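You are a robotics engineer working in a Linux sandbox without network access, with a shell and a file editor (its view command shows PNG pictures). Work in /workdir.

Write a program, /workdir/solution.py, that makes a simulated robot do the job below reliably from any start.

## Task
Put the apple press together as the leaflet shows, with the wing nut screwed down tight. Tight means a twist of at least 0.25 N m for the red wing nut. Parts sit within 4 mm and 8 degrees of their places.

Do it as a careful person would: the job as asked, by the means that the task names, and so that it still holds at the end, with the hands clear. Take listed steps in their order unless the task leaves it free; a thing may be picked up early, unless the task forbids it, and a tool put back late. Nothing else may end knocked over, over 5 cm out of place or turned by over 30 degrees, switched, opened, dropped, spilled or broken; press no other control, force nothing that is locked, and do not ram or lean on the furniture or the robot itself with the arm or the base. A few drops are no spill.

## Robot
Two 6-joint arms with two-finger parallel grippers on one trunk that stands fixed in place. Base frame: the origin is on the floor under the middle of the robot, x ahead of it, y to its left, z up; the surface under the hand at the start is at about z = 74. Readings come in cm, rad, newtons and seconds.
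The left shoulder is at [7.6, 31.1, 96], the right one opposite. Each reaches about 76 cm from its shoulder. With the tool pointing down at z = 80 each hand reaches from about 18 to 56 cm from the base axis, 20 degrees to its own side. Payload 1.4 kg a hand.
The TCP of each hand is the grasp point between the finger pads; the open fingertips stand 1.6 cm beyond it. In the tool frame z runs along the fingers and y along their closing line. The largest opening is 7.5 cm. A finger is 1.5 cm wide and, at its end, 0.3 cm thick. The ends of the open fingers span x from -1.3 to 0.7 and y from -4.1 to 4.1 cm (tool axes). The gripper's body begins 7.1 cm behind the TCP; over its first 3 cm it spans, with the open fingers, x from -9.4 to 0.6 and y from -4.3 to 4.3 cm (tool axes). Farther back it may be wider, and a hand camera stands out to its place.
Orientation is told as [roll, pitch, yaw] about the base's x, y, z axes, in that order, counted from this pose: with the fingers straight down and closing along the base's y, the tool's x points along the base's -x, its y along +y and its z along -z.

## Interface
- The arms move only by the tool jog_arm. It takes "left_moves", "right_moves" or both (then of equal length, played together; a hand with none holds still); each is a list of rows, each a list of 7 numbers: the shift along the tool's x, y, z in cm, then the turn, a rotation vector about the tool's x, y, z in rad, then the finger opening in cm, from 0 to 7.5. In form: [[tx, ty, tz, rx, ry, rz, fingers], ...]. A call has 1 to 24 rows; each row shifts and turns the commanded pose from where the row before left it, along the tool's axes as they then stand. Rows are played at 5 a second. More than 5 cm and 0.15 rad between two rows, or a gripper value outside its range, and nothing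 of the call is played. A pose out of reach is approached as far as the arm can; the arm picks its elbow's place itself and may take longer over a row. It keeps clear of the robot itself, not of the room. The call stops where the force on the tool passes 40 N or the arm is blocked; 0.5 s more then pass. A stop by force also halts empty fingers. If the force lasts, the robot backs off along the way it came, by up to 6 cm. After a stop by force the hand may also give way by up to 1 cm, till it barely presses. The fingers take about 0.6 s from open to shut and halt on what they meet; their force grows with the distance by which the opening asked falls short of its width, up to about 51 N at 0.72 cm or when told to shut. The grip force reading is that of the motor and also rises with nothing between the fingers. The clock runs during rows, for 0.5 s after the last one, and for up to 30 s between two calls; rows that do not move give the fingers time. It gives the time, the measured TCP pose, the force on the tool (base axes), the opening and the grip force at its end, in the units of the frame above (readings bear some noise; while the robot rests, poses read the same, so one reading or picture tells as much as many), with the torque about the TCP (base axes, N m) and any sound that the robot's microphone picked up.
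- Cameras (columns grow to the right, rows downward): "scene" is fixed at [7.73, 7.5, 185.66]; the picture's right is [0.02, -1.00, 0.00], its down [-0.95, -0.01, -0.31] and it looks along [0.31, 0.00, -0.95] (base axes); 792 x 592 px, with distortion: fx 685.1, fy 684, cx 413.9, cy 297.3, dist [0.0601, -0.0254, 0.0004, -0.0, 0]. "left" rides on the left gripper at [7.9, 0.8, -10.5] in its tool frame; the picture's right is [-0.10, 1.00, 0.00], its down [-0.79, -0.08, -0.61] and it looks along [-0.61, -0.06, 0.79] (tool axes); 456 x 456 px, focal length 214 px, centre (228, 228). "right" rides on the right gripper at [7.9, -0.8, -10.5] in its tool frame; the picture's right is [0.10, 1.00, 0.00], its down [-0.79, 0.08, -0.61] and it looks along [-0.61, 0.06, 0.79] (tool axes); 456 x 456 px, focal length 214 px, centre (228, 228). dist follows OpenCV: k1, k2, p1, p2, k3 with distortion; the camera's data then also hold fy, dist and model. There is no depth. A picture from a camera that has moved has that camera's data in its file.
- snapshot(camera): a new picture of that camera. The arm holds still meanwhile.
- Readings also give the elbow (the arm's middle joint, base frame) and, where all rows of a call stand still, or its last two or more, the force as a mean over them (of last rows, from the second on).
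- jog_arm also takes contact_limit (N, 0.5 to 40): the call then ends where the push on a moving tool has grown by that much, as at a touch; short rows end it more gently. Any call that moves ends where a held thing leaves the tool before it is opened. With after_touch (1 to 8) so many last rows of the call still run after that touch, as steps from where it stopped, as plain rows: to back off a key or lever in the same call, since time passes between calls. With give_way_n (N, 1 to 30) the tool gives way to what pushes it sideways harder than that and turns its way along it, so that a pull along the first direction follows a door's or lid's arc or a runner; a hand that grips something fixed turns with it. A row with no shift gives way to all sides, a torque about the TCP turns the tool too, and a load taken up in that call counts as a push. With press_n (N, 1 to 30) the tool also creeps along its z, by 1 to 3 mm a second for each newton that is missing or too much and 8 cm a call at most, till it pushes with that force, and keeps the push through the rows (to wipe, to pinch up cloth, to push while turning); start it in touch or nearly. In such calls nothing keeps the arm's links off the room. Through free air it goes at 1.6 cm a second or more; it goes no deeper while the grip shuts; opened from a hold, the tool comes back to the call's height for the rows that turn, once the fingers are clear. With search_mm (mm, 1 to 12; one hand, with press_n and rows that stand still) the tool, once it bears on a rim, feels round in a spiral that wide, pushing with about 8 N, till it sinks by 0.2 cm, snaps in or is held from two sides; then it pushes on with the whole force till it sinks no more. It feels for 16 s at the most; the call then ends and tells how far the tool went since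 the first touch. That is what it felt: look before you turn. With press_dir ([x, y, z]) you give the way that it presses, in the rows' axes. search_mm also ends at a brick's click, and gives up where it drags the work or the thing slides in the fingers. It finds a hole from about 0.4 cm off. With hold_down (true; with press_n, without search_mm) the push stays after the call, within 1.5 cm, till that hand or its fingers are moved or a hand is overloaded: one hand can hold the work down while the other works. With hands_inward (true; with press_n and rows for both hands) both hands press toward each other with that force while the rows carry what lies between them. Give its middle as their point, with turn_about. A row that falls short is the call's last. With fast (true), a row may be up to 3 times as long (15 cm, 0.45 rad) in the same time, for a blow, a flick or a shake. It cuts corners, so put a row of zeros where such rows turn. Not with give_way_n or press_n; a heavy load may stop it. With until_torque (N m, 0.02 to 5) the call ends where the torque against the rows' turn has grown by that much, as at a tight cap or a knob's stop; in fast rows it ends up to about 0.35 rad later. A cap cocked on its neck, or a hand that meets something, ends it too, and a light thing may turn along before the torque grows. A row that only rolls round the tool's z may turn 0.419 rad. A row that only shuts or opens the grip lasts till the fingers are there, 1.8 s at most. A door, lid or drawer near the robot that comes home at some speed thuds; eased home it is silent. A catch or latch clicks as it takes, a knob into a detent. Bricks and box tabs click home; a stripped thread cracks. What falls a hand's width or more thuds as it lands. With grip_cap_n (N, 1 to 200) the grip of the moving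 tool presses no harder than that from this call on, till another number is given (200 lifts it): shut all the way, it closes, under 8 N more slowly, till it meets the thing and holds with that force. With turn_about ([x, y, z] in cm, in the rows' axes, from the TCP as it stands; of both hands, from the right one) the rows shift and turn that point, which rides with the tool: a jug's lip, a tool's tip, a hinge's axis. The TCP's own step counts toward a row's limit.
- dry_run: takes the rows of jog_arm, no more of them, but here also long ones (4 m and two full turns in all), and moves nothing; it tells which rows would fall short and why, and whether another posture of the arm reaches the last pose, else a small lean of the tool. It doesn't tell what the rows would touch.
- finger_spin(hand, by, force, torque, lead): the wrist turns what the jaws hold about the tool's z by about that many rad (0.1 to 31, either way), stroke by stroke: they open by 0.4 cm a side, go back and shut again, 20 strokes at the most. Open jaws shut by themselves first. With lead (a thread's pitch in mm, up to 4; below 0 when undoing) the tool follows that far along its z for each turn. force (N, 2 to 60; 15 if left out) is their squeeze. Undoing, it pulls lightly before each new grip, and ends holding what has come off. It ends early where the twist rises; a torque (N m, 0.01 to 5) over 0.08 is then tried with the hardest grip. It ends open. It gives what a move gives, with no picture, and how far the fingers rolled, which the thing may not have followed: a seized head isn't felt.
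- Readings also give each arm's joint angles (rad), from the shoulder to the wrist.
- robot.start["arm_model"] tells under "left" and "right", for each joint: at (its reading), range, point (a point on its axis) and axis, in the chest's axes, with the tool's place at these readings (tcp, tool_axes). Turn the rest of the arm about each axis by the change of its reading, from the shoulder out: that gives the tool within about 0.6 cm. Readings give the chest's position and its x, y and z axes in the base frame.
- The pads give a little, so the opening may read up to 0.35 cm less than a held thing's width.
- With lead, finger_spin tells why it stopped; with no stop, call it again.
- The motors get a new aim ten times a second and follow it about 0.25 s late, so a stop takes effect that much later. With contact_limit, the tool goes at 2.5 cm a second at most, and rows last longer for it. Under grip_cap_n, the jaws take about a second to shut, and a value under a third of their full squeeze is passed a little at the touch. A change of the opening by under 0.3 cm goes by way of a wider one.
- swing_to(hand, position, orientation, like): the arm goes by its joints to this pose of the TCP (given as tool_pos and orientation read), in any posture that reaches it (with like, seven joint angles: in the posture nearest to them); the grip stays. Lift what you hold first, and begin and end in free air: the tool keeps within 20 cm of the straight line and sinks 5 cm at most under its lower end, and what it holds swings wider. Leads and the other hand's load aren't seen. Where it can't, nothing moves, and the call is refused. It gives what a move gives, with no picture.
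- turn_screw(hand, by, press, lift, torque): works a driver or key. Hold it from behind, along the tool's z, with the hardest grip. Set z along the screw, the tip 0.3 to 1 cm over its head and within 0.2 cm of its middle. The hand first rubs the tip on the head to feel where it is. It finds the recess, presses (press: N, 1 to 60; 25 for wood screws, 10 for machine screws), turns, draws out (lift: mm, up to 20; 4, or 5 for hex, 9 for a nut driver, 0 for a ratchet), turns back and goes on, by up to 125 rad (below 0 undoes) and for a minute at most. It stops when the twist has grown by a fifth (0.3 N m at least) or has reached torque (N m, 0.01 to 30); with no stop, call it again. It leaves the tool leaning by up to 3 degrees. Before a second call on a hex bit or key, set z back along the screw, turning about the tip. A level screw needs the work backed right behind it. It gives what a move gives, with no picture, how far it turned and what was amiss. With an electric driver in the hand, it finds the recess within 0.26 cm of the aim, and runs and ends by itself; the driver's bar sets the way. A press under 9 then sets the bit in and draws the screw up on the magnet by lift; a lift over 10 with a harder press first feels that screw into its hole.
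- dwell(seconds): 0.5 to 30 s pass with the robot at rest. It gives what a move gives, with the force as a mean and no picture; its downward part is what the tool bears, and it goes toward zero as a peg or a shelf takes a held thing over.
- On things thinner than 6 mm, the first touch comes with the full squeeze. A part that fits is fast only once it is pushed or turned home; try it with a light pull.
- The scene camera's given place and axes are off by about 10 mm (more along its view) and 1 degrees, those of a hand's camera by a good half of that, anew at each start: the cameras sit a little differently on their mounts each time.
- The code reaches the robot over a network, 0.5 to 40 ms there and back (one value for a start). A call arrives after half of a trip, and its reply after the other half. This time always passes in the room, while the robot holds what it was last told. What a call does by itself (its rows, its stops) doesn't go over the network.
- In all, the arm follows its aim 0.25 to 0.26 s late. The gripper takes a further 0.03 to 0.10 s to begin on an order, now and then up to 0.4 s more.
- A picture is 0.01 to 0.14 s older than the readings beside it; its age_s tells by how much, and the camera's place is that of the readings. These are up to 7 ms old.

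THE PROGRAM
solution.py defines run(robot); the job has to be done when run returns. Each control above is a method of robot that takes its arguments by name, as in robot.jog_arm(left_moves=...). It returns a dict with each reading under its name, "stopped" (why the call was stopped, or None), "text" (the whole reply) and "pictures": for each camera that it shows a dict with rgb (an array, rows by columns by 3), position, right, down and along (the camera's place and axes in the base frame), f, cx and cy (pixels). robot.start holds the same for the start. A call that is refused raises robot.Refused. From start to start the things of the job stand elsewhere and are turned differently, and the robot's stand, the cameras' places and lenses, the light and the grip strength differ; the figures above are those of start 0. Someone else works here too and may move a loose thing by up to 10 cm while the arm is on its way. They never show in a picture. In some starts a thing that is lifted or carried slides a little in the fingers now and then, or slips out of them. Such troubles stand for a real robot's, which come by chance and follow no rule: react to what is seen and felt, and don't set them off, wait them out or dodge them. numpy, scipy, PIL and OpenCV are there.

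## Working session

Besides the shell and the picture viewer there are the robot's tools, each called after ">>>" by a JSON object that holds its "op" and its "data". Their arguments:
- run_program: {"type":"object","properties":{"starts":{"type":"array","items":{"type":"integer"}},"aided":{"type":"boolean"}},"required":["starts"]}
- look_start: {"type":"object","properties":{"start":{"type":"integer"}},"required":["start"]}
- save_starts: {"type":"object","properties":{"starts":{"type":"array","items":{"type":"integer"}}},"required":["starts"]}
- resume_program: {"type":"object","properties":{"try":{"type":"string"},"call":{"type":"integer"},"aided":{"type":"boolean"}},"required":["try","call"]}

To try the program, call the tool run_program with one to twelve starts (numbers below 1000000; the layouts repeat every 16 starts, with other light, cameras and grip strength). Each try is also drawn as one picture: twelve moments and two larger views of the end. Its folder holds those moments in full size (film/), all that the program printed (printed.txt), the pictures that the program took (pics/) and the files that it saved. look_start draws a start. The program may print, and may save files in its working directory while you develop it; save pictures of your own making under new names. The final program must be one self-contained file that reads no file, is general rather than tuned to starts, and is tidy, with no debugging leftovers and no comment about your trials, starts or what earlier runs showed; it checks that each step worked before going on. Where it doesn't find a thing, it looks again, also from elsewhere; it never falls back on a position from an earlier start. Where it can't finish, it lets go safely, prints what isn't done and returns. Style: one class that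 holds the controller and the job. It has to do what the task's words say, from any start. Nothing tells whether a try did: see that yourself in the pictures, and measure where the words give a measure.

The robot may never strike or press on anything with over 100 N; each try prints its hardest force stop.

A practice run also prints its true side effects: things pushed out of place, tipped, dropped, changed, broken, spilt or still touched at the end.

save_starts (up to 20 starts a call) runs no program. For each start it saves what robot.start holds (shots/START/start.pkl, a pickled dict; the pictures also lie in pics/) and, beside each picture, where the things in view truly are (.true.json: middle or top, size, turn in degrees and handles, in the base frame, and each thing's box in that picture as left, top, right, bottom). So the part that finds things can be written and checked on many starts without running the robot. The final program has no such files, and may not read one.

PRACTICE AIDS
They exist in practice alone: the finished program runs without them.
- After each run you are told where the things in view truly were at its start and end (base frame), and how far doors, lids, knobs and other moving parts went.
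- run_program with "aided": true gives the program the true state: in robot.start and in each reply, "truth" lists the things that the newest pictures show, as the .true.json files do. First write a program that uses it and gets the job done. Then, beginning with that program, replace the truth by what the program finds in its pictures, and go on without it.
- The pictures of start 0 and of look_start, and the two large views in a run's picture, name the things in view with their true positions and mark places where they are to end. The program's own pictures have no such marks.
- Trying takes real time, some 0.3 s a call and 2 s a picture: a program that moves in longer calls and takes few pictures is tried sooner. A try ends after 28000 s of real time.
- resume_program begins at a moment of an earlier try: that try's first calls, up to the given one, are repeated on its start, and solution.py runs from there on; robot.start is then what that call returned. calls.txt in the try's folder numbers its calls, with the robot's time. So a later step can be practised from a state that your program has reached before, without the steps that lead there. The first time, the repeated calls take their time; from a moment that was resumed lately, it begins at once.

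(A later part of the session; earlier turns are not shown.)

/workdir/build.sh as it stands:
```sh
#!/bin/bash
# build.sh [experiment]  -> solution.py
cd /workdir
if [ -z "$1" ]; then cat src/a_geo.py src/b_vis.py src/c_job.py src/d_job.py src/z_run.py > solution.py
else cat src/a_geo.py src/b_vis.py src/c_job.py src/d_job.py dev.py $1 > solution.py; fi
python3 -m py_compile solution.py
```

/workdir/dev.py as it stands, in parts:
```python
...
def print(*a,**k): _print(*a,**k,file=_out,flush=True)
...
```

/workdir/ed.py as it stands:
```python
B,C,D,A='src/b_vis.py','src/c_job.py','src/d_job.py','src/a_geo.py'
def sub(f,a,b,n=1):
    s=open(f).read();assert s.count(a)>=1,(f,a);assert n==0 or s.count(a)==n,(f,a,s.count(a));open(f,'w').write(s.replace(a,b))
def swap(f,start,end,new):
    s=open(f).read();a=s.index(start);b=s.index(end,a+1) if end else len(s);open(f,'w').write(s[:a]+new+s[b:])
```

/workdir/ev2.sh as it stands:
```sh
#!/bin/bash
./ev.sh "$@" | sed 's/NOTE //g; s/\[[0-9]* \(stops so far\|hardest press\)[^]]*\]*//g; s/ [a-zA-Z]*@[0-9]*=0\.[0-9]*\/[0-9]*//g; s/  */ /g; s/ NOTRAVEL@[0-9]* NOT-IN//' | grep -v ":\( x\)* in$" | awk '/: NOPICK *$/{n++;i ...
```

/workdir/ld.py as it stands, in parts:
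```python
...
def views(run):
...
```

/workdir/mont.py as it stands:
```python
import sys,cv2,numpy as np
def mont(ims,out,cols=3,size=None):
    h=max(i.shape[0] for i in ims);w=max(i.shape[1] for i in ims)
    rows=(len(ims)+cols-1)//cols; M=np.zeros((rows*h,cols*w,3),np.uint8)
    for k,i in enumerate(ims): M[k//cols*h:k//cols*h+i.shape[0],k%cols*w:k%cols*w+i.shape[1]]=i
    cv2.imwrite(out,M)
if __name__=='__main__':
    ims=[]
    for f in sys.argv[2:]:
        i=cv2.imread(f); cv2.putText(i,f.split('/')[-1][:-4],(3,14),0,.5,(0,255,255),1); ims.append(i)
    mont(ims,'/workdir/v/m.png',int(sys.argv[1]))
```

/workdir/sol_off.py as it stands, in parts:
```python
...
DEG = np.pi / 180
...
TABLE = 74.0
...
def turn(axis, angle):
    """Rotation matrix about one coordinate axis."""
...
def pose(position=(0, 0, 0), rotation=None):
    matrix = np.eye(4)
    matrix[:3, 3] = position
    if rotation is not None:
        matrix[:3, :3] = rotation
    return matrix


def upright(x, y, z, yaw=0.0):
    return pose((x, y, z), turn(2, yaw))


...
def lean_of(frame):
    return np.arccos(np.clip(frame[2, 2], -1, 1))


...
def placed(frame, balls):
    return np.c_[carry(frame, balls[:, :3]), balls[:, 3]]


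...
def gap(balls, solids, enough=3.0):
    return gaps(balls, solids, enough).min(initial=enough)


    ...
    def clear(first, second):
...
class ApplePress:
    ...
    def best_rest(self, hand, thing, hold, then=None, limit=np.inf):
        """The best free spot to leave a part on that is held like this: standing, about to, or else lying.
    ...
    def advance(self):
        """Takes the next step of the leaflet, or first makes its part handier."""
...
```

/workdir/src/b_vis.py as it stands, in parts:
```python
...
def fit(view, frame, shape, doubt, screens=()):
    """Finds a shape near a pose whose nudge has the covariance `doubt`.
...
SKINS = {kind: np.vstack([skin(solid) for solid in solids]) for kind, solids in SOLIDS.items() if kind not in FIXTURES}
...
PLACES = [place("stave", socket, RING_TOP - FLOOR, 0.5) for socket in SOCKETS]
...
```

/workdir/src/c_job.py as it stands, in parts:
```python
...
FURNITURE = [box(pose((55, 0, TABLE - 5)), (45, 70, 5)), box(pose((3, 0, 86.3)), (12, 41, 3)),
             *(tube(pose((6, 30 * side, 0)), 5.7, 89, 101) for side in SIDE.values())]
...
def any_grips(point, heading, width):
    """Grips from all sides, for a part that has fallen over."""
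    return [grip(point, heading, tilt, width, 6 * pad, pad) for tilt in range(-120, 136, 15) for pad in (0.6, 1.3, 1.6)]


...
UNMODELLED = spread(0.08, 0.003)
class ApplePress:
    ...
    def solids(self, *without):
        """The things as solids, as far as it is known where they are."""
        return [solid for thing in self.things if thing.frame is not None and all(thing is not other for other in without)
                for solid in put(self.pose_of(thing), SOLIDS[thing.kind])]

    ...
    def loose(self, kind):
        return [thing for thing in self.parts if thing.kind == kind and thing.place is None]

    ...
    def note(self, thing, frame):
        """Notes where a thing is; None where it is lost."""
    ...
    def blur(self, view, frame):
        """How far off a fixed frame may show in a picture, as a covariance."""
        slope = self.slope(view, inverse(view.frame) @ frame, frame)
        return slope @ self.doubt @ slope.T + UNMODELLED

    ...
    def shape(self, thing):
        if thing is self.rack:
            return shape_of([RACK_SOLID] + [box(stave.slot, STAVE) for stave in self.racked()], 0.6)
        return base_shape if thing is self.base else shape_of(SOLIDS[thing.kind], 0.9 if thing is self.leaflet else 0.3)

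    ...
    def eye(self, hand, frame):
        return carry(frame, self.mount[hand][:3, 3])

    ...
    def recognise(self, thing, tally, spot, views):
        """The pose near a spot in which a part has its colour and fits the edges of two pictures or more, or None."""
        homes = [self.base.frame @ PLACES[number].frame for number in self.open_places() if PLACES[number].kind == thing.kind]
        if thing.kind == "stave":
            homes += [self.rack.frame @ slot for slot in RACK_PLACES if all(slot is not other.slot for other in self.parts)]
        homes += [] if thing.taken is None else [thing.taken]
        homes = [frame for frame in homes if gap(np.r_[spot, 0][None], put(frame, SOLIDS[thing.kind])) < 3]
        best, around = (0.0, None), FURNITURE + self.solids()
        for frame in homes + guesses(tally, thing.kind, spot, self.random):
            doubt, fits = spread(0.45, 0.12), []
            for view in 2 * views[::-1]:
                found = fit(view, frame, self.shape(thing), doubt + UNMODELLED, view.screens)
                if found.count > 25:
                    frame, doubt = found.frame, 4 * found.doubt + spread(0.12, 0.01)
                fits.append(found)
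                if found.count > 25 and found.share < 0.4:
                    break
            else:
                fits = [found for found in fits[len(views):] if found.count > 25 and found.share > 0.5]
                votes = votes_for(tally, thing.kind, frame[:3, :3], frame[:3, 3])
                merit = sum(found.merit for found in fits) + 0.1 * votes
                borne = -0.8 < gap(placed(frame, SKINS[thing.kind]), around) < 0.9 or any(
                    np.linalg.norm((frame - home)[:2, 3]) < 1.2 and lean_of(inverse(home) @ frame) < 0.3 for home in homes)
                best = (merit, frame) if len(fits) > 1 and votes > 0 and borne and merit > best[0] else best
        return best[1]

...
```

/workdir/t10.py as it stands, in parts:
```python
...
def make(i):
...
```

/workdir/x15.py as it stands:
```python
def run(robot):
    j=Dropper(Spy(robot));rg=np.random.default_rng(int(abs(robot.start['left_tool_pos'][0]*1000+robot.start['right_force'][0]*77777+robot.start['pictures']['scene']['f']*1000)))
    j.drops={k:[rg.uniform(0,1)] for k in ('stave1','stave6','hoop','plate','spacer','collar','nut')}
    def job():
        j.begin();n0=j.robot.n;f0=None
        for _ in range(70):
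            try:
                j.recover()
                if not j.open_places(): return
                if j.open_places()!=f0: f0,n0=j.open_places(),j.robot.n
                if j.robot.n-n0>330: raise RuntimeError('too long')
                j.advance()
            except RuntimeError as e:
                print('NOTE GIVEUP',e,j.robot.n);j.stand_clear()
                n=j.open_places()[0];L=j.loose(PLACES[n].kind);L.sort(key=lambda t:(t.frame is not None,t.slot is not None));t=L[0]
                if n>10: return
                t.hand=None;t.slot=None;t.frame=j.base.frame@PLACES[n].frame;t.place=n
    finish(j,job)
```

```bash
cd /workdir && cat > e.py <<'E'
from ed import *
sub(C,'''        best, around = (0.0, None), FURNITURE + self.solids()
''','''        best, around = (0.0, None), FURNITURE + self.solids()
        blurs = [self.blur(view, pose(spot)) for view in views]
''')
sub(C,'''            for view in 2 * views[::-1]:
                found = fit(view, frame, self.shape(thing), doubt + UNMODELLED, view.screens)
''','''            for view, blur in 2 * list(zip(views, blurs))[::-1]:
                found = fit(view, frame, self.shape(thing), doubt + blur, view.screens)
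''')
sub(C,'''                best = (merit, frame) if len(fits) > 1 and votes > 0 and borne and merit > best[0] else best
''','''                if len(fits) > 1 and votes > 0.3 * len(views) and borne and merit > best[0]:
                    best = merit, frame
''')
E
python3 e.py && ./build.sh && cat > t31.py <<'E'
# planner coverage for fallen parts
from t10 import *
import t10
def lie(j,th,rng,kind):
    for _ in range(200):
        xy=rng.uniform((30,-36),(66,36));yaw=rng.uniform(0,6.3)
        R={'stave':[turn(1,np.pi/2),turn(1,np.pi/2),turn(0,np.pi/2)],'plate':[turn(1,136*DEG),turn(1,np.pi)],'spacer':[turn(1,np.pi/2)],'collar':[turn(1,np.pi/2),np.eye(3)],'nut':[turn(0,1.4),turn(0,np.pi)],'hoop':[np.eye(3)]}[kind]
        R=turn(2,yaw)@R[rng.integers(len(R))];f=pose((*xy,TABLE-(SKINS[kind][:,:3]@R[2]).min()),R)
        if gap(placed(f,SKINS[kind]),j.solids(th))>0.1 and cv2.pointPolygonTest(j.tabletop,tuple(xy),True)>-2: return f
def sim(j,kind):
    out=[]
    for _ in range(4):
        got=[]
        j.install=lambda w:got.append(w) or True
        j.pick=lambda w:got.append(w) or False
        t=time.time()
        try: j.advance()
        except RuntimeError as e: out.append('NOWAY');break
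        w=got[0];j.misses.clear();s='%s%.1f/%d c%.0f %.0fs'%(w.hand[0],w.hold.width,round(np.arccos(np.clip(-w.hold.frame[2,2],-1,1))/DEG),w.cost,time.time()-t)
        if hasattr(w,'place'): out.append('IN '+s);break
        r=j.best_rest(w.hand,w.thing,w.hold,w.then);l=lean_of(r.frame);out.append('mv '+s+' rest%.0f'%(l/DEG))
        w.thing.slot=None;j.note(w.thing,r.frame if l>1.2 or l<.01 else upright(*r.frame[:2,3],TABLE))
    return out
for i in map(int,sys.argv[2:]):
    rng=np.random.default_rng(i)
    for kind in sys.argv[1].split(','):
        j=make(i);n=[k for k,p in enumerate(PLACES) if p.kind==kind][0]
        order=rng.permutation(10)[:rng.integers(0,9)] if kind=='stave' else range(n)
        for k in order: t=j.parts[k];t.slot=None;j.note(t,j.base.frame@PLACES[k].frame);t.place=k
        th=j.loose(kind)[0];th.slot=None;j.note(th,lie(j,th,rng,kind))
        print(i,kind,th.frame[:3,3],'lean %.0f'%(lean_of(th.frame)/DEG),sim(j,kind),flush=True)
E
(timeout 560 python3 t31.py stave,stave,plate,spacer,nut 0 2 4 6 > o1.txt 2>&1 &) ; timeout 560 python3 t31.py stave,stave,plate,collar,hoop 1 3 5 7 > o2.txt 2>&1; cat o1.txt o2.txt | cut -c1-200
```

```text
0 stave [31.9 -6.9 75.4] lean 90 ['IN r1.2/70 c33 4s']
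0 stave [52.6 30.8 74.6] lean 90 ['mv l2.8/90 c72 4s rest90', 'mv r2.8/60 c18 7s rest0', 'IN r1.2/30 c18 2s']
0 plate [62.  23.2 78.3] lean 180 ['NOWAY']
0 spacer [39.6  2.8 76.6] lean 90 ['IN r5.2/50 c4 1s']
0 nut [ 34.5 -15.2  77. ] lean 180 ['NOWAY']
2 stave [35.4 -4.9 75.4] lean 90 ['IN r1.2/55 c30 1s']
2 stave [54.5 25.1 74.6] lean 90 ['mv l2.8/60 c16 3s rest0', 'IN r1.2/50 c28 2s']
2 plate [63.7 18.  78.3] lean 180 ['NOWAY']
2 spacer [43.2  1.7 76.6] lean 90 ['mv r5.2/45 c7 4s rest15', 'IN r5.2/30 c1 1s']
2 nut [ 64.6 -31.7  77. ] lean 180 ['NOWAY']
4 stave [ 54.  -26.4  74.6] lean 90 ['mv r2.8/60 c17 5s rest0', 'IN r1.2/35 c47 3s']
4 stave [36.9 -2.9 75.4] lean 90 ['IN l1.2/70 c31 3s']
4 plate [ 43.5 -10.9  78.5] lean 136 ['mv r1.8/90 c14 2s rest20', 'IN r4.0/45 c4 0s']
4 spacer [ 59.1 -28.3  76.6] lean 90 ['mv r5.2/45 c7 2s rest15', 'IN r5.2/45 c2 1s']
4 nut [61.6 30.1 77. ] lean 180 ['NOWAY']
6 stave [ 43.  -13.5  75.4] lean 90 ['mv r1.2/45 c9 3s rest0', 'IN r1.2/60 c32 2s']
6 stave [38.6 19.8 74.6] lean 90 ['mv l2.8/60 c16 8s rest0', 'IN l2.8/35 c16 6s']
6 plate [49.5 26.5 78.3] lean 180 ['NOWAY']
6 spacer [ 51.3 -20.8  76.6] lean 90 ['mv r5.2/45 c7 3s rest15', 'IN l5.2/30 c1 2s']
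6 nut [65.6 29.5 77. ] lean 180 ['NOWAY']
1 stave [44.7  3.6 75.4] lean 90 ['IN r1.2/75 c42 2s']
1 stave [ 48.6 -27.7  75.4] lean 90 ['IN r1.2/55 c46 4s']
1 plate [59.  33.4 78.5] lean 136 ['mv l1.8/90 c12 1s rest20', 'IN l4.0/40 c4 1s']
1 collar [62.2 -5.6 75.8] lean 90 ['mv r3.6/45 c18 4s rest20', 'IN r3.6/50 c7 0s']
1 hoop [42.3  3.1 74. ] lean 0 ['IN l2.4/30 c4 2s']
3 stave [ 47.2 -24.5  74.6] lean 90 ['mv r2.8/60 c16 7s rest0', 'IN r1.2/35 c21 5s']
3 stave [53.3 14.1 74.6] lean 90 ['mv l2.8/60 c16 3s rest0', 'IN l1.2/40 c6 2s']
3 plate [53.7 13.2 78.3] lean 180 ['NOWAY']
3 collar [57.3 27.3 75.8] lean 90 ['mv l3.6/45 c12 5s rest20', 'IN r3.6/25 c3 2s']
3 hoop [50.4 30.3 74. ] lean 0 ['IN l2.4/20 c4 1s']
5 stave [38.4 -4.7 74.6] lean 90 ['mv r2.8/60 c16 6s rest0', 'IN r1.2/30 c18 4s']
5 stave [ 50.  -16.5  74.6] lean 90 ['mv r2.8/90 c71 5s rest90', 'mv l2.8/60 c14 3s rest0', 'IN r1.2/30 c29 3s']
5 plate [32.3 12.9 78.5] lean 136 ['mv r1.8/90 c12 4s rest20', 'IN r4.0/35 c3 1s']
5 collar [62.2 26.8 75.8] lean 90 ['mv l3.6/60 c16 2s rest20', 'IN r3.6/30 c4 1s']
5 hoop [37.  -7.9 74. ] lean 0 ['IN r2.4/25 c4 2s']
7 stave [ 40.9 -16.   74.6] lean 90 ['mv r2.8/75 c16 7s rest0', 'IN r1.2/30 c13 2s']
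7 stave [31.3  1.1 74.6] lean 90 ['mv r2.8/75 c16 6s rest0', 'IN r1.2/30 c7 1s']
7 plate [63.   9.3 78.5] lean 136 ['mv l1.8/90 c12 2s rest20', 'IN l4.0/35 c3 1s']
7 collar [ 38.9 -35.2  75.8] lean 90 ['IN r3.6/50 c2 0s']
7 hoop [ 54.9 -21.6  74. ] lean 0 ['IN r2.4/10 c3 1s']
```

```bash
cd /workdir && python3 - <<'E'
from ed import *
sub(C,'range(-120, 136, 15)','range(-120, 151, 15)')
E
./build.sh "drop.py x15.py"
```

```text
(no output)
```

>>> {"op": "run_program", "data": {"starts": [49,50,52,56,61,63], "aided": true}}

```text
start 49: the program ran to its end; ended at 1656 s after 836 calls; force stops 0; side effects: none; picture: runs/030_start49/film.png
truly, at the start (base frame, cm): beech stave middle [51.0, 38.8, 80.0], turned -81.0 degrees; beech stave middle [51.6, 34.6, 80.0], turned -81.0 degrees; beech stave middle [52.3, 30.5, 80.0], turned -81.0 degrees; beech stave middle [52.9, 26.3, 80.0], turned -81.0 degrees; beech stave middle [53.6, 22.2, 80.0], turned -81.0 degrees; beech stave middle [45.0, 37.8, 80.0], turned -81.0 degrees; beech stave middle [45.7, 33.7, 80.0], turned -81.0 degrees; beech stave middle [46.4, 29.5, 80.0], turned -81.0 degrees; beech stave middle [47.0, 25.4, 80.0], turned -81.0 degrees; beech stave middle [47.7, 21.2, 80.0], turned -81.0 degrees; steel hoop middle [68.7, 37.8, 74.9], turned 161.0 degrees; round pressing plate middle [64.6, -13.7, 76.1], turned 112.0 degrees; spacer block middle [45.1, -33.0, 75.7], turned 69.0 degrees; spacer block middle [55.1, -24.1, 75.7], turned -1.0 degrees; brass thrust collar middle [52.5, -15.7, 74.6], turned 88.0 degrees; red wing nut middle [64.4, -24.6, 75.5], turned -34.0 degrees
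truly, at the end (base frame, cm): beech stave middle [62.9, 11.2, 83.0], turned -127.0 degrees; beech stave middle [59.5, 0.7, 83.0], turned -91.0 degrees; beech stave middle [54.0, 4.7, 83.0], turned -162.0 degrees; beech stave middle [59.5, 12.3, 83.0], turned -90.0 degrees; beech stave middle [63.0, 1.8, 83.0], turned -54.0 degrees; beech stave middle [65.0, 8.3, 83.0], turned -162.0 degrees; beech stave middle [57.9, 15.5, 80.0], turned -65.0 degrees; beech stave middle [56.1, 1.9, 83.0], turned -127.0 degrees; beech stave middle [54.0, 8.2, 83.0], turned -18.0 degrees; beech stave middle [65.1, 4.7, 83.0], turned -18.0 degrees; steel hoop middle [59.7, 6.4, 87.4], turned 155.0 degrees; round pressing plate middle [59.5, 6.6, 80.1], turned 138.0 degrees; spacer block middle [59.6, 6.5, 87.5], turned 104.0 degrees; spacer block middle [59.5, 6.5, 84.0], turned -27.0 degrees; brass thrust collar middle [59.4, 6.5, 89.9], turned 90.0 degrees; red wing nut middle [73.3, -24.7, 75.5], turned -46.0 degrees

start 50: the program ran to its end; ended at 4712 s after 1591 calls; force stops 0; side effects: ap stave9 on the floor; picture: runs/030_start50/film.png
truly, at the start (base frame, cm): beech stave middle [43.9, 26.5, 80.0], turned -93.0 degrees; beech stave middle [43.7, 22.3, 80.0], turned -93.0 degrees; beech stave middle [43.4, 18.1, 80.0], turned -93.0 degrees; beech stave middle [43.2, 13.9, 80.0], turned -93.0 degrees; beech stave middle [42.9, 9.7, 80.0], turned -93.0 degrees; beech stave middle [37.9, 26.9, 80.0], turned -93.0 degrees; beech stave middle [37.7, 22.7, 80.0], turned -93.0 degrees; beech stave middle [37.4, 18.5, 80.0], turned -93.0 degrees; beech stave middle [37.2, 14.3, 80.0], turned -93.0 degrees; beech stave middle [36.9, 10.1,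 80.0], turned -93.0 degrees; steel hoop middle [58.5, 14.5, 74.9], turned 148.0 degrees; round pressing plate middle [52.4, -44.1, 76.1], turned -158.0 degrees; spacer block middle [43.4, -25.0, 75.7], turned 150.0 degrees; spacer block middle [60.3, -31.1, 75.7], turned 22.0 degrees; brass thrust collar middle [42.1, -34.6, 74.6], turned 164.0 degrees; red wing nut middle [69.0, -34.9, 75.5], turned -16.0 degrees
truly, at the end (base frame, cm): beech stave middle [54.5, -14.3, 83.0], turned -90.0 degrees; beech stave middle [60.1, -6.8, 83.0], turned -163.0 degrees; beech stave middle [58.0, -3.9, 83.0], turned -127.0 degrees; beech stave middle [51.2, -3.8, 83.0], turned -54.0 degrees; beech stave middle [60.1, -10.4, 83.0], turned -18.0 degrees; beech stave middle [19.3, 12.4, 5.2], turned -165.0 degrees; beech stave middle [51.1, -13.3, 83.0], turned -126.0 degrees; beech stave middle [49.3, -6.8, 83.0], turned -18.0 degrees; beech stave middle [58.0, -13.4, 83.0], turned -54.0 degrees; steel hoop middle [55.6, -7.3, 88.6], turned 152.0 degrees; round pressing plate middle [54.7, -8.5, 91.7], turned -137.0 degrees; spacer block middle [43.4, -25.0, 75.7], turned 150.0 degrees; spacer block middle [60.3, -31.1, 75.7], turned 22.0 degrees; brass thrust collar middle [42.1, -34.6, 74.6], turned 164.0 degrees; red wing nut middle [69.0, -34.9, 75.5], turned -16.0 degrees; stave stand middle [40.4, 18.3, 75.4], turned -93.0 degrees

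start 52: the program ran to its end; ended at 1800 s after 974 calls; force stops 0; side effects: none; picture: runs/030_start52/film.png
truly, at the start (base frame, cm): beech stave middle [50.9, 32.3, 80.0], turned -93.0 degrees; beech stave middle [50.7, 28.1, 80.0], turned -93.0 degrees; beech stave middle [50.4, 23.9, 80.0], turned -93.0 degrees; beech stave middle [50.2, 19.7, 80.0], turned -93.0 degrees; beech stave middle [50.0, 15.6, 80.0], turned -93.0 degrees; beech stave middle [44.9, 32.7, 80.0], turned -93.0 degrees; beech stave middle [44.7, 28.5, 80.0], turned -93.0 degrees; beech stave middle [44.4, 24.3, 80.0], turned -93.0 degrees; beech stave middle [44.2, 20.1, 80.0], turned -93.0 degrees; beech stave middle [44.0, 15.9, 80.0], turned -93.0 degrees; steel hoop middle [64.7, 20.0, 74.9], turned -160.0 degrees; round pressing plate middle [68.9, -27.3, 76.1], turned -180.0 degrees; spacer block middle [47.4, -30.4, 75.7], turned -110.0 degrees; spacer block middle [59.3, -18.1, 75.7], turned 12.0 degrees; brass thrust collar middle [48.7, -19.4, 74.6], turned -131.0 degrees; red wing nut middle [40.3, -5.2, 75.5], turned -161.0 degrees
truly, at the end (base frame, cm): beech stave middle [56.0, -8.1, 83.0], turned -126.0 degrees; beech stave middle [62.9, 1.2, 83.0], turned -126.0 degrees; beech stave middle [54.0, -1.7, 83.0], turned -18.0 degrees; beech stave middle [54.0, -5.3, 83.0], turned -162.0 degrees; beech stave middle [62.9, -8.1, 83.0], turned 126.0 degrees; beech stave middle [59.5, -9.3, 83.0], turned -90.0 degrees; beech stave middle [65.0, -1.7, 83.0], turned -162.0 degrees; beech stave middle [59.6, 2.3, 83.0], turned 90.0 degrees; beech stave middle [56.2, 1.2, 83.0], turned -54.0 degrees; beech stave middle [65.0, -5.2, 83.0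], turned -17.0 degrees; steel hoop middle [59.4, -3.7, 87.3], turned -161.0 degrees; round pressing plate middle [59.5, -3.6, 80.1], turned -172.0 degrees; spacer block middle [59.5, -3.4, 87.5], turned -95.0 degrees; spacer block middle [59.5, -3.4, 84.0], turned 103.0 degrees; brass thrust collar middle [59.5, -3.4, 89.9], turned -129.0 degrees; red wing nut middle [59.5, -3.5, 93.0], turned -148.0 degrees

start 56: the program ran to its end; ended at 2531 s after 1004 calls; force stops 0; side effects: ap stave7 on the floor; picture: runs/030_start56/film.png
truly, at the start (base frame, cm): beech stave middle [51.2, 39.1, 80.0], turned -89.0 degrees; beech stave middle [51.2, 34.9, 80.0], turned -89.0 degrees; beech stave middle [51.2, 30.7, 80.0], turned -89.0 degrees; beech stave middle [51.3, 26.5, 80.0], turned -89.0 degrees; beech stave middle [51.3, 22.3, 80.0], turned -89.0 degrees; beech stave middle [45.2, 39.0, 80.0], turned -89.0 degrees; beech stave middle [45.2, 34.8, 80.0], turned -89.0 degrees; beech stave middle [45.2, 30.6, 80.0], turned -89.0 degrees; beech stave middle [45.3, 26.4, 80.0], turned -89.0 degrees; beech stave middle [45.3, 22.2, 80.0], turned -89.0 degrees; steel hoop middle [67.0, 22.3, 74.9], turned -171.0 degrees; round pressing plate middle [55.9, -23.9, 76.1], turned 4.0 degrees; spacer block middle [43.7, -36.1, 75.7], turned -76.0 degrees; spacer block middle [71.4, -31.6, 75.7], turned 6.0 degrees; brass thrust collar middle [67.5, -22.2, 74.6], turned 170.0 degrees; red wing nut middle [51.6, -38.5, 75.5], turned -10.0 degrees
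truly, at the end (base frame, cm): beech stave middle [54.0, 3.2, 83.0], turned 162.0 degrees; beech stave middle [59.6, 7.3, 83.0], turned -90.0 degrees; beech stave middle [56.2, -3.2, 83.0], turned -126.0 degrees; beech stave middle [63.0, -3.2, 83.0], turned -54.0 degrees; beech stave middle [65.1, 3.3, 83.0], turned -163.0 degrees; beech stave middle [62.9, 6.2, 83.0], turned -127.0 degrees; beech stave middle [59.6, -4.3, 83.0], turned -90.0 degrees; beech stave middle [65.1, -0.3, 83.0], turned -17.0 degrees; steel hoop middle [59.7, 1.5, 87.3], turned 159.0 degrees; round pressing plate middle [59.6, 1.5, 80.1], turned 20.0 degrees; spacer block middle [59.4, 1.5, 84.0], turned 35.0 degrees; spacer block middle [59.6, 1.5, 87.5], turned 17.0 degrees; brass thrust collar middle [61.1, -6.3, 79.7], turned -157.0 degrees; red wing nut middle [51.6, -38.5, 75.5], turned -10.0 degrees; stave stand middle [48.2, 30.7, 75.4], turned -90.0 degrees

start 61: the program ran to its end; ended at 1729 s after 839 calls; force stops 0; side effects: none; picture: runs/030_start61/film.png
truly, at the start (base frame, cm): beech stave middle [32.7, 33.8, 80.0], turned -87.0 degrees; beech stave middle [32.9, 29.6, 80.0], turned -87.0 degrees; beech stave middle [33.1, 25.4, 80.0], turned -87.0 degrees; beech stave middle [33.3, 21.2, 80.0], turned -87.0 degrees; beech stave middle [33.6, 17.1, 80.0], turned -87.0 degrees; beech stave middle [26.7, 33.5, 80.0], turned -87.0 degrees; beech stave middle [26.9, 29.3, 80.0], turned -87.0 degrees; beech stave middle [27.1, 25.1, 80.0], turned -87.0 degrees; beech stave middle [27.4, 20.9, 80.0], turned -87.0 degrees; beech stave middle [27.6, 16.8, 80.0], turned -87.0 degrees; steel hoop middle [58.1, 31.8, 74.9], turned -122.0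 degrees; round pressing plate middle [37.7, -23.5, 76.1], turned -8.0 degrees; spacer block middle [61.7, -36.5, 75.7], turned 21.0 degrees; spacer block middle [33.2, -35.5, 75.7], turned 107.0 degrees; brass thrust collar middle [53.1, -25.7, 74.6], turned 44.0 degrees; red wing nut middle [25.2, -47.2, 75.5], turned 163.0 degrees
truly, at the end (base frame, cm): beech stave middle [41.1, -8.1, 83.0], turned -126.0 degrees; beech stave middle [50.0, -1.7, 83.0], turned -163.0 degrees; beech stave middle [44.5, -9.3, 83.0], turned -89.0 degrees; beech stave middle [39.0, -5.3, 83.0], turned -162.0 degrees; beech stave middle [50.0, -5.3, 83.0], turned -18.0 degrees; beech stave middle [44.5, 2.2, 83.0], turned -90.0 degrees; beech stave middle [39.0, -1.7, 83.0], turned 162.0 degrees; beech stave middle [41.0, 1.2, 83.0], turned 126.0 degrees; beech stave middle [47.9, 1.1, 83.0], turned -126.0 degrees; beech stave middle [47.9, -8.1, 83.0], turned -54.0 degrees; steel hoop middle [44.4, -3.4, 87.3], turned -118.0 degrees; round pressing plate middle [44.5, -3.6, 80.1], turned -36.0 degrees; spacer block middle [44.5, -3.4, 87.5], turned 25.0 degrees; spacer block middle [44.6, -3.4, 84.0], turned 117.0 degrees; brass thrust collar middle [44.4, -3.4, 89.9], turned 27.0 degrees; red wing nut middle [44.5, -3.5, 93.0], turned 150.0 degrees

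start 63: the program ran to its end; ended at 2035 s after 889 calls; force stops 0; side effects: none; picture: runs/030_start63/film.png
truly, at the start (base frame, cm): beech stave middle [40.4, 33.6, 80.0], turned -96.0 degrees; beech stave middle [40.0, 29.4, 80.0], turned -96.0 degrees; beech stave middle [39.5, 25.2, 80.0], turned -96.0 degrees; beech stave middle [39.1, 21.0, 80.0], turned -96.0 degrees; beech stave middle [38.6, 16.9, 80.0], turned -96.0 degrees; beech stave middle [34.4, 34.2, 80.0], turned -96.0 degrees; beech stave middle [34.0, 30.0, 80.0], turned -96.0 degrees; beech stave middle [33.5, 25.9, 80.0], turned -96.0 degrees; beech stave middle [33.1, 21.7, 80.0], turned -96.0 degrees; beech stave middle [32.7, 17.5, 80.0], turned -96.0 degrees; steel hoop middle [54.8, 24.7, 74.9], turned -121.0 degrees; round pressing plate middle [34.4, -21.1, 76.1], turned 61.0 degrees; spacer block middle [41.4, -38.6, 75.7], turned 80.0 degrees; spacer block middle [60.6, -32.1, 75.7], turned 64.0 degrees; brass thrust collar middle [63.0, 1.0, 74.6], turned 110.0 degrees; red wing nut middle [58.0, -20.5, 75.5], turned -161.0 degrees
truly, at the end (base frame, cm): beech stave middle [46.1, -8.2, 83.0], turned -127.0 degrees; beech stave middle [43.9, -1.7, 83.0], turned 162.0 degrees; beech stave middle [52.8, 1.2, 83.0], turned -126.0 degrees; beech stave middle [55.0, -5.2, 83.0], turned -18.0 degrees; beech stave middle [49.5, -9.3, 83.0], turned -91.0 degrees; beech stave middle [44.0, -5.3, 83.0], turned -161.0 degrees; beech stave middle [55.0, -1.8, 83.0], turned -163.0 degrees; beech stave middle [49.5, 2.3, 83.0], turned -91.0 degrees; beech stave middle [70.0, -26.0, 74.6], turned 50.0 degrees; steel hoop middle [49.5, -3.6, 87.3], turned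 -165.0 degrees; round pressing plate middle [49.5, -3.5, 80.1], turned 62.0 degrees; spacer block middle [49.5, -3.4, 87.5], turned 80.0 degrees; spacer block middle [49.5, -3.5, 84.0], turned 63.0 degrees; brass thrust collar middle [62.7, 1.0, 74.6], turned 110.0 degrees; red wing nut middle [58.0, -20.5, 75.5], turned -161.0 degrees; stave stand middle [36.5, 25.5, 75.4], turned -96.0 degrees
```

```bash
cd /workdir; cat ev.sh | head -40; for s in 49 50; do echo "== $s"; W=420 ./ev2.sh 030_start$s | head -40; done
```

```text
#!/bin/bash
# compact event log of a run
python3 - "$@" <<'P'
import sys,glob,re
for f in sorted(sum([glob.glob('/workdir/runs/%s*/dbg.txt'%a) for a in sys.argv[1:]],[])):
    print('==',f.split('/')[-2]);cur=''
    for l in open(f):
        l=l.rstrip();w=l.split()
        if not w: continue
        if w[0]=='PICK':
            if cur: print(cur)
            cur='%s %s %s w%s t%s p%s:'%(w[1],w[2],w[3][0],w[5],w[7],w[9])
        elif w[0]=='fit':
            sh=w[5].split('/')[0];tag=w[3].replace('fit_thing:','').replace('see_load','L').replace('see_base','B').split(':')[0]
            if cur and float(sh)<.5 and 'HUNT' not in cur.split('found')[-1]: cur+=' %s@%s=%s'%(tag,w[1],w[5])
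        elif w[0]=='lower' and w[2]=='False': cur+=' x'
        elif w[0]=='picked' and w[1]=='False': cur+=' NOPICK'
        elif w[0]=='inserted': cur+=' in' if w[2]=='True' else ' NOT-IN'
        elif w[0]=='travel' and ' False ' in l: cur+=' NOTRAVEL@'+w[1]
        elif w[0]=='call': cur+=' [%s %s]'%(w[1],re.sub(r'.*\[','',l)[1:75])
        elif w[0]=='shut': cur+=' shut'+w[2]
        elif w[0] in('RECOVER','FAILED','DONE','real','NOTE'): cur+=' '+l.strip()
    print(cur)
P
== 49
== 030_start49
38 stave r w1.2 t75 p7: x x cross@82 True [ 1.3 0.3 2. -0.3 0. 0.2] x x x cross@133 True [ 1.2 2.6 2.2 -1.5 0.1 -0.4] x in
163 stave r w1.2 t75 p6: DROP stave at [ 57.9 8.1 100. ] [172 heard: thud']] HUNT stave@173 id [58. 8. 79.] found@183 [58.07 8.75 82.96] lean 1 [([58.3, 9.0, 83.0], -62.0, 0)]
332 stave l w1.2 t30 p0: DROP stave at [44.9 34.1 84.7] HUNT stave@342 id [50. 34. 81.] found@353 [46.53 33.13 80.43] lean 47 [([45.7, 33.7, 80.0], -82.0, 0)]
353 stave l w1.2 t25 p0: in HUNT stave@381 id [58. 14. 79.] found@389 [57.48 15.4 79.66] lean 90 [([57.9, 15.5, 80.0], -54.0, 90)]
389 stave l w1.2 t35 p0: NOPICK
422 stave l w1.2 t40 p3: NOPICK
432 stave l w1.2 t30 p0: [437 stopped in row 6 (left hand): the force on the tool changed by as much as ] NOPICK
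485 stave l w1.2 t40 p0: in GIVEUP neither hand can get at the stave 514
516 hoop l w2.4 t35 p10: DROP hoop at [64.6 26.3 82.4] HUNT hoop@526 id [68. 34. 76.] id [64. 34. 76.] found@544 [65.15 28.71 74. ] lean 0 [([65.8, 28.5, 74.9], 159.0, 0)]
581 plate r w4.0 t55 p11: DROP plate at [ 63.9 -12.9 78.4] HUNT plate@594 id [ 60. -16. 76.] found@603 [ 63.06 -13.49 74. ] lean 0 [([63.7, -13.7, 76.1], 112.0, 0)]
636 spacer r w5.2 t50 p12: DROP spacer at [57.2 -4.9 91.5] [645 heard: thud']] HUNT spacer@646 id [52. 1. 90.] id [ 54. -12. 77.] found@662 [ 54. -14.08 74.9 ] lean 20 [([55.2, -14.0, 76.5], -56.0, 160)]
662 spacer l w5.2 t50 p12: cross@681 True slid [-2.9 1.2 -0.2 -0.2 0.1 -0.1] in
741 collar l w3.6 t45 p14: DROP collar at [ 52.6 -13.7 79.5] HUNT collar@754 id [ 50. -14. 76.] found@763 [ 51.69 -14.84 74. ] lean 0 [([52.3, -15.1, 74.6], 88.0, 0)]
794 nut r w2.5 t50 p15: DROP nut at [ 63.3 -23. 77.1] HUNT nut@807 id [ 62. -22. 76.] id [ 72. -24. 75.] found@834 [ 72.6 -24.47 73.92] lean 0 [([73.3, -24.7, 75.5], -46.0, 0)] GIVEUP neither hand can get at the nut 834 DONE real 1950 s sim 1656 s
== 50
== 030_start50
69 stave r w1.2 t30 p6: DROP stave at [ 54.3 -17.1 89.8] [78 heard: thud']] HUNT stave@79 id [ 54. -22. 75.] found@88 [ 55.36 -25.88 74.69] lean 89 [([54.2, -28.1, 74.6], -158.0, 90)]
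88 stave r w2.8 t60 pmove: setdown@96 True
111 stave r w1.2 t35 p6: NOPICK HUNT stave@115 [119 heard: thud']] id [42. 13. 86.] id [42. 27. 85.] id [59. -8. 84.] id [37. 23. 84.] id [42. 14. 79.] id [42. 15. 83.] id [36. 14. 84.] id [36. 28. 85.] GIVEUP a stave is nowhere to be seen 330
449 stave l w1.2 t40 p4: DROP stave at [35.8 14.8 91.2] [459 heard: thud, thud, thud']] HUNT stave@460 id [41. 24. 85.] id [42. 19. 81.] id [36. 24. 85.] id [42. 24. 78.] id [48. -4. 87.] id [ 58. -10. 87.] id [ 56. -11. 83.] found@611 [ 57.09 -10.22 83.99] lean 4 [([60.0, -10.3, 83.0], -17.0, 0)]
611 stave r w1.2 t30 pmove: NOPICK HUNT stave@622 id [58. -8. 88.] id [75. 4. 78.] id [59. -8. 84.] id [43. 19. 81.] id [ 55. -11. 86.] id [36. 24. 80.] id [36. 24. 84.] id [ 56. -11. 82.] id [51. -3. 82.] GIVEUP a stave is nowhere to be seen 826
912 hoop l w2.4 t40 p10: DROP hoop at [54.7 -6.4 92.8] HUNT hoop@922 id [56. 0. 89.] id [ 54. -11. 90.] id [60. -2. 89.] id [61. -6. 89.] id [56. -9. 82.] id [52. 0. 89.] id [78. 18. 86.] id [ 78. -28. 85.] id [83. 16. 95.] id [ 82. -28. 89.] id [59. -8. 79.] id [ 85. -28. 92.] id [82. 18. 90.] id [54. 44. 76.] id [82. -0. 92.] id [56. 48. 75.] id [ 82. -28. 85.] id [59. 54. 76.] id [57. -5. 81.] id [84. 15. 75.] id 
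1228 plate r w4.0 t35 p11: DROP plate at [ 54.5 -21. 90.1] HUNT plate@1238 id [ 54. -18. 75.] found@1246 [ 52.97 -22.22 74. ] lean 0 [([52.1, -24.2, 76.1], -149.0, 0)]
1246 plate r w4.0 t30 p11: in x x x x x x x
1302 plate r w4.0 t40 p11: in x x x x x x x
1358 plate r w4.0 t45 p11: in x x x x x x x
1414 plate l w4.0 t45 p11: in x x x x x x x
1471 plate r w4.0 t50 p11: in x x x x x x x
1530 plate l w4.0 t50 p11: in x x x x x x x GIVEUP too long 1589 DONE real 5727 s sim 4712 s
```

```bash
cd /workdir && for s in 52 56 61 63; do W=520 ./ev2.sh 030_start$s | head -30; done
```

```text
== 030_start52
80 stave r w1.2 t60 p6: DROP stave at [60.7 -7.3 98.8] [89 heard: thud']] HUNT stave@90 id [ 53. -13. 75.] found@98 [ 53.71 -10.69 80.84] lean 87 [([54.0, -10.5, 80.9], -59.0, 94)]
98 stave r w1.2 t30 pmove: setdown@106 True
299 stave l w1.2 t40 p0: DROP stave at [48.5 18.1 92.2] [308 heard: thud']] HUNT stave@309 id [52. 12. 76.] found@318 [48.86 13.97 77.17] lean 90 [([49.0, 14.2, 77.4], 71.0, 90)]
318 stave l w2.8 t105 pmove: setdown@326 True HUNT stave@337 id [42. 6. 75.] found@345 [41.9 5.97 74.62] lean 90 [([42.3, 6.3, 74.6], 157.0, 90)]
345 stave r w2.8 t60 pmove: setdown@356 True
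453 stave r w1.2 t40 p1: x cross@494 True slid [-0.2 -0.5 0.3 0. -0.1 0.6] x cross@517 True [-0.1 -0. 0. -0.6 0.8 0. ] in
576 hoop l w2.4 t45 p10: DROP hoop at [62.8 11.9 89.3] [585 heard: thud']] HUNT hoop@586 id [62. 8. 80.] found@596 [62.47 14.23 74. ] lean 0 [([62.7, 14.6, 74.9], -159.0, 0)]
632 plate r w4.0 t45 p11: DROP plate at [60.5 -6.9 93.8] HUNT plate@645 id [60. -6. 84.] found@655 [60.66 -9.01 88.25] lean 0 [([61.0, -8.7, 90.4], -179.0, 0)]
655 plate r w4.0 t40 p11: x x cross@694 True [ 0.3 0. -0.1 -0.5 0.1 -0.1] in
720 spacer r w5.2 t40 p12: DROP spacer at [ 59.2 -15. 91.5] HUNT spacer@730 id [ 59. -17. 75.] found@739 [ 58.73 -15.65 76.59] lean 90 [([59.1, -17.2, 76.6], -4.0, 90)]
807 collar r w3.6 t40 p14: DROP collar at [ 50. -17.3 81.8] HUNT collar@817 id [ 48. -18. 75.] found@825 [ 49.26 -18. 74. ] lean 0 [([49.5, -17.9, 74.6], -130.0, 0)]
853 nut r w2.5 t40 p15: DROP nut at [50.2 -4.5 92.5] [862 heard: thud']] HUNT nut@863 id [50. -4. 80.] found@873 [50.56 -4.14 78.5 ] lean 26 [([51.2, -3.5, 79.9], -120.0, 27)]
873 nut l w5.95 t60 pmove: [881 stopped in row 6 (left hand): the force on the tool changed by as much as ] NOPICK HUNT nut@883 id [50. -4. 81.] found@893 [50.27 -4.33 78.7 ] lean 27 [([51.2, -3.5, 79.9], -120.0, 27)]
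893 nut l w5.95 t45 pmove: [901 stopped in row 7 (left hand): the force on the tool changed by as much as ] NOPICK HUNT nut@903 id [50. -4. 81.] found@913 [50.41 -4.18 78.64] lean 26 [([51.2, -3.5, 79.9], -120.0, 27)]
913 nut l w5.95 t60 pmove: setdown@924 True HUNT nut@936 id [43. 10. 75.] found@943 [41.99 8.91 73.92] lean 0 [([42.4, 9.1, 75.5], -121.0, 0)]
943 nut r w2.5 t50 p15: thread@970 True in DONE real 2186 s sim 1793 s
== 030_start56
68 stave l w2.8 t30 p2: DROP stave at [47.7 30.4 92.9] [79 heard: thud']] HUNT stave@80 id [52. 20. 82.] id [47. 30. 86.] found@118 [47.89 32.26 81.94] lean 5 [([46.9, 32.2, 81.8], -110.0, 0)]
118 stave l w1.2 t70 p8: NOPICK HUNT stave@124 id [52. 31. 86.] id [48. 32. 85.] found@151 [47.47 31.85 82.01] lean 6 [([46.9, 32.2, 81.8], -110.0, 0)]
151 stave l w1.2 t70 p8: NOPICK HUNT stave@156 id [52. 34. 86.] id [48. 32. 86.] found@175 [47.35 31.56 81.64] lean 0 [([46.9, 32.2, 81.8], -110.0, 0)]
175 stave l w1.2 t75 p8: setdown@183 NOTRAVEL@183 False setdown@184 NOTRAVEL@184 False setdown@185 True
256 stave l w1.2 t25 pmove: setdown@264 True
375 stave l w1.2 t55 p5: DROP stave at [ 47.7 -10.7 91.1] [385 heard: thud']] HUNT stave@386 id [ 56. -16. 75.] found@395 [ 52.06 -17.86 74.69] lean 89 [([52.4, -17.2, 74.6], -65.0, 90)]
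395 stave r w2.8 t60 pmove: setdown@403 True
417 stave r w1.2 t40 p5: NOPICK HUNT stave@421 [424 heard: thud']] id [52. 0. 86.] id [58. 4. 88.] id [62. 4. 85.] id [64. -2. 85.] found@493 [63.86 -1.5 83.34] lean 1 [([65.1, -0.3, 83.0], -17.0, 0)]
578 stave l w2.8 t60 pmove: NOPICK HUNT stave@581 id [64. -2. 88.] id [59. 5. 88.] id [64. 2. 85.] id [62. -4. 82.] id [80. 8. 78.] id [59. 6. 84.] id [57. -3. 83.] id [62. 4. 82.] found@705 [62.22 0.18 87.79] lean 85 [([65.1, -0.3, 83.0], -17.0, 0)] GIVEUP neither hand can get at the stave 705
707 hoop l w2.4 t40 p10: DROP hoop at [66.6 18.7 84.1] HUNT hoop@718 id [66. 14. 76.] id [61. 22. 76.] found@737 [66.67 20.4 74. ] lean 0 [([66.1, 21.6, 74.9], -171.0, 0)]
763 plate r w4.0 t50 p11: DROP plate at [ 57.1 -14.6 87.5] [774 heard: thud']] HUNT plate@775 id [ 56. -13. 76.] found@784 [ 55.75 -16.17 74. ] lean 0 [([56.2, -15.3, 76.1], 7.0, 0)]
819 spacer r w5.2 t45 p12: DROP spacer at [56.3 -7.1 94.9] [828 heard: thud']] HUNT spacer@829 id [ 56. -10. 75.] found@839 [54.92 -9.73 76.59] lean 90 [([55.9, -10.6, 76.6], 20.0, 90)]
916 collar r w3.6 t45 p14: DROP collar at [61.8 -6.6 92.8] [925 heard: thud']] HUNT collar@926 id [60. -8. 81.] GIVEUP a collar is nowhere to be seen 1002 DONE real 2845 s sim 2531 s
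== 030_start61
69 stave r w1.2 t20 p6: DROP stave at [ 50.7 -14.5 88.9] [79 heard: thud']] HUNT stave@80 id [ 48. -14. 79.] found@88 [ 50.93 -13.88 78.98] lean 0 [([51.1, -14.8, 79.0], -88.0, 0)]
203 stave l w1.2 t30 p3: x x cross@240 True [ 1.2 -2.1 0.2 1.4 0.2 -0.2] in [258 left hand out of reach, approached as far as the arm can: row 1 (row 1: th]
260 stave l w1.2 t20 p9: DROP stave at [39.4 24.5 84.6] HUNT stave@271 id [39. 16. 75.] found@279 [37.53 18.6 74.64] lean 90 [([38.4, 18.0, 74.6], -72.0, 90)]
279 stave r w2.8 t60 pmove: setdown@290 True
335 stave l w1.2 t15 p9: [337 stopped in row 7 (left hand): the held thing left the tool; the commanded ] NOTRAVEL@337 NOPICK
337 stave l w1.2 t20 p9: [347 stopped in row 15 (left hand): the held thing left the tool; the commanded] HUNT stave@347 id [40. 12. 75.] found@366 [36.08 6.82 74.63] lean 90 [([36.7, 5.9, 74.6], -77.0, 90)]
366 stave l w2.8 t60 pmove: setdown@376 True
494 hoop l w2.4 t5 p10: NOPICK HUNT hoop@503 [504 stopped (left hand): the held thing left the tool; the commanded pose is n] id [52. 32. 75.] found@511 [57.02 33.46 74. ] lean 0 [([58.0, 32.5, 74.9], -119.0, 0)]
511 hoop l w2.4 t10 p10: DROP hoop at [54.3 26.3 79.4] HUNT hoop@521 id [54. 22. 76.] found@529 [55.02 28.81 74. ] lean 0 [([55.9, 27.8, 74.9], -117.0, 0)]
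565 plate r w4.0 t20 p11: DROP plate at [ 40.4 -14.1 91.3] HUNT plate@577 id [ 44. -12. 80.] found@586 [ 41.94 -13.2 77.97] lean 62 [([42.0, -15.7, 79.0], -14.0, 62)]
623 spacer r w5.2 t25 p12: DROP spacer at [ 33.3 -33.6 77.6] HUNT spacer@633 id [ 34. -34. 76.] found@641 [ 33.15 -35.52 74. ] lean 0 [([33.5, -35.9, 75.7], 107.0, 0)]
706 collar r w3.6 t15 p14: DROP collar at [ 48.8 -14.9 88.7] [715 heard: thud']] HUNT collar@716 id [ 49. -14. 75.] found@725 [ 49.04 -15.51 74. ] lean 0 [([49.3, -16.4, 74.6], 46.0, 0)]
755 nut r w2.5 t40 p15: [758 right hand out of reach, approached as far as the arm can: row 1 (row 1: t] NOTRAVEL@758 NOPICK
758 nut r w2.5 t35 p15: [761 right hand out of reach, approached as far as the arm can: row 2 (row 2: t] NOTRAVEL@761 NOPICK
761 nut r w2.5 t15 p15: DROP nut at [ 36. -36.8 80.6] HUNT nut@772 id [ 31. -41. 75.] found@780 [ 28.89 -41.08 77.03] lean 179 [([29.1, -41.4, 75.5], 12.0, 180)]
780 nut r w2.5 t135 pmove: setdown@788 True HUNT nut@800 id [ 26. -26. 76.] found@807 [ 25.75 -27.89 73.92] lean 0 [([26.1, -28.2, 75.5], 110.0, 0)]
807 nut r w2.5 t15 p15: thread@835 True in DONE real 2182 s sim 1723 s
== 030_start63
88 stave r w1.2 t35 p6: DROP stave at [ 63.4 -24.6 86.9] [98 heard: thud']] HUNT stave@99 id [ 56. -10. 90.] id [ 66. -22. 76.] found@127 [ 69.44 -27.39 74.68] lean 90 [([70.0, -26.0, 74.6], 50.0, 90)]
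127 stave r w1.2 t70 p6: [130 right hand out of reach, approached as far as the arm can: row 3 (row 3: t] NOTRAVEL@130 NOPICK
130 stave r w1.2 t70 p6: [135 right hand out of reach, approached as far as the arm can: row 1 (row 1: t] [136 right hand out of reach, approached as far as the arm can: row 4 (row 4: t] NOPICK
343 stave l w1.2 t45 p8: DROP stave at [33.3 25. 86.7] HUNT stave@354 id [42. 0. 88.] id [34. 22. 86.] found@397 [33.5 25.63 80.14] lean 1 [([33.6, 25.9, 80.0], -96.0, 0)]
397 stave l w1.2 t40 p8: x x cross@435 True [ 0.3 -0.6 -0.4 0.9 0.3 -0.2] in
454 stave l w1.2 t30 p9: x x cross@491 True [-0.9 0.3 -0.5 0.4 0.6 -0. ] x in
520 stave l w1.2 t30 p0: in GIVEUP neither hand can get at the stave 547
549 hoop l w2.4 t25 p10: DROP hoop at [54.2 21.9 77.9] HUNT hoop@559 id [50. 20. 75.] found@570 [54.38 23.92 74. ] lean 0 [([54.5, 24.8, 74.9], -120.0, 0)]
598 plate r w4.0 t25 p11: DROP plate at [ 34.9 -20.6 80. ] HUNT plate@610 id [ 57. -32. 76.] id [ 59. -36. 75.] id [ 61. -32. 76.] id [ 38. -36. 79.] id [ 37. -22. 75.] found@673 [ 32.92 -22.08 74. ] lean 0 [([33.8, -21.1, 76.1], 61.0, 0)]
707 spacer r w5.2 t25 p12: NOPICK HUNT spacer@710 id [ 58. -33. 76.] found@717 [ 59.42 -33.52 74. ] lean 0 [([60.6, -32.2, 75.7], 64.0, 0)]
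717 spacer r w5.2 t30 p12: DROP spacer at [ 58.3 -30.8 78.3] HUNT spacer@727 id [ 56. -30. 76.] found@735 [ 57.45 -31.7 74. ] lean 0 [([58.6, -30.4, 75.7], 65.0, 0)]
802 collar l w3.6 t50 p14: DROP collar at [62.3 -0.3 78.2] HUNT collar@815 id [61. -0. 76.] id [ 56. -10. 86.] GIVEUP a collar is nowhere to be seen 888 DONE real 2394 s sim 2035 s
```

```bash
cd /workdir && cat crop.py | head -30; awk '/^PICK 88 /,/NOTE id/' runs/030_start50/dbg.txt | cut -c1-220; sed -n '96,120p' runs/030_start50/calls.txt | cut -c1-160; ls runs/030_start50/raw | awk -F_ '$1>85 && $1<125' | tr '\n' ' '
```

```text
import sys,cv2,glob,numpy as np
from mont import mont
# crop.py run cols zoom x0,y0,x1,y1 items(n | on)   pictures are turned upright
run,cols,z,c=sys.argv[1],int(sys.argv[2]),float(sys.argv[3]),[int(a) for a in sys.argv[4].split(',')]
ims=[]
for it in sys.argv[5:]:
    ov=it[0]=='o';n=int(it.lstrip('o'));f=glob.glob(f'runs/{run}*/{"ov" if ov else "raw"}/{n:03d}_*')
    if not f: print('none',it);continue
    im=cv2.imread(f[0]);k=2 if ov else 1
    if not ov: im=(255*(im/255)**.8).astype(np.uint8)
    if 'scene' not in f[0]: im=im[::-1,::-1]
    im=cv2.resize(im[c[1]*k:c[3]*k,c[0]*k:c[2]*k],None,fx=z/k,fy=z/k,interpolation=cv2.INTER_CUBIC);cv2.putText(im,it,(3,14),0,.5,(0,255,255),1);ims.append(im)
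mont(ims,'v/m.png',cols)
PICK 88 stave right w 2.8 tilt 60 place move early 0.0 cost 21.9 [ 55.36 -25.88  74.69]
  travel 90 right [ 54.29 -23.81  79.63] True 3.1s t=243 off [ 0.01  0.04  0.12 -0.1  -0.3   0.02]
   fit 91 right fit_thing:stave share 0.89/99 [-0.03 -0.36 -0.14 -0.07  0.58 -0.01] sd [0.4 0.7 0.7 0.4 0.7 0.1]
  picked True 2.7
NOTE setdown@96
  travel 99 right [37.96  0.52 84.35] True 18.3s t=265 off [ 0.07 -0.02  0.1   0.46 -0.24 -0.46]
   fit 100 right see_load:stave share 0.86/62 [ 0.05  0.07  0.05  0.63 -0.31  0.93] sd [0.4 0.3 0.9 0.2 0.2 0.6]
   lower 4.0 True  [ 0.22  0.34  3.11  0.06 -0.05 -0.31] [-0.8, -0.9, 0.0]
   lower -4.0 True [1, 1, 1] [ 1.02 -0.51  0.62 -0.41 -0.81 -0.2 ] [-1.2, -3.1, 3.3]
NOTE True
  step None 64 s
PICK 111 stave right w 1.2 tilt 35 place 6 early 0.0 cost 21.6 [39.   -0.   78.98]
  travel 114 right [39.   -0.   86.88] True 7.4s t=290 off [ 0.08 -0.23 -0.29 -0.77  0.11 -0.11]
   fit 115 right fit_thing:stave share 0.39/93 [ 0.43 -0.19  0.01  0.02 -0.01  0.8 ] sd [0.4 0.9 0.7 0.3 0.2 0.8]
  picked False 2.7
  step None 16 s
NOTE HUNT stave@115
KEPT hunt115 call 115
  travel 117 right [ 24. -47. 104.] True 9.6s t=301 off [ 0.01 -0.02 -0.11 -0.13 -0.11  0.03]
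   call 119 jog_arm None ['heard: thud']
  travel 121 right [33.09 -6.07 97.62] True 4.0s t=315 off [ 0.06 -0.22  0.02 -0.19  0.2  -0.5 ]
NOTE id [42. 13. 86.]
96 250.6 s jog_arm
97 258.9 s jog_arm
98 264.2 s jog_arm
99 265.3 s jog_arm
100 265.3 s snapshot
101 266.6 s jog_arm
102 267.7 s jog_arm
103 268.6 s jog_arm
104 269.5 s jog_arm
105 270.4 s jog_arm
106 271.3 s jog_arm
107 272.4 s jog_arm
108 273.5 s jog_arm
109 274.4 s jog_arm
110 275.7 s jog_arm
111 277.6 s jog_arm
112 283.1 s jog_arm
113 288.5 s jog_arm
114 290.4 s jog_arm
115 290.4 s snapshot
116 300.0 s jog_arm
117 301.1 s jog_arm
118 301.1 s snapshot
119 308.7 s jog_arm
120 314.2 s jog_arm
086_right.png 088_right.png 091_right.png 100_right.png 115_right.png 118_scene.png 122_right.png 
```

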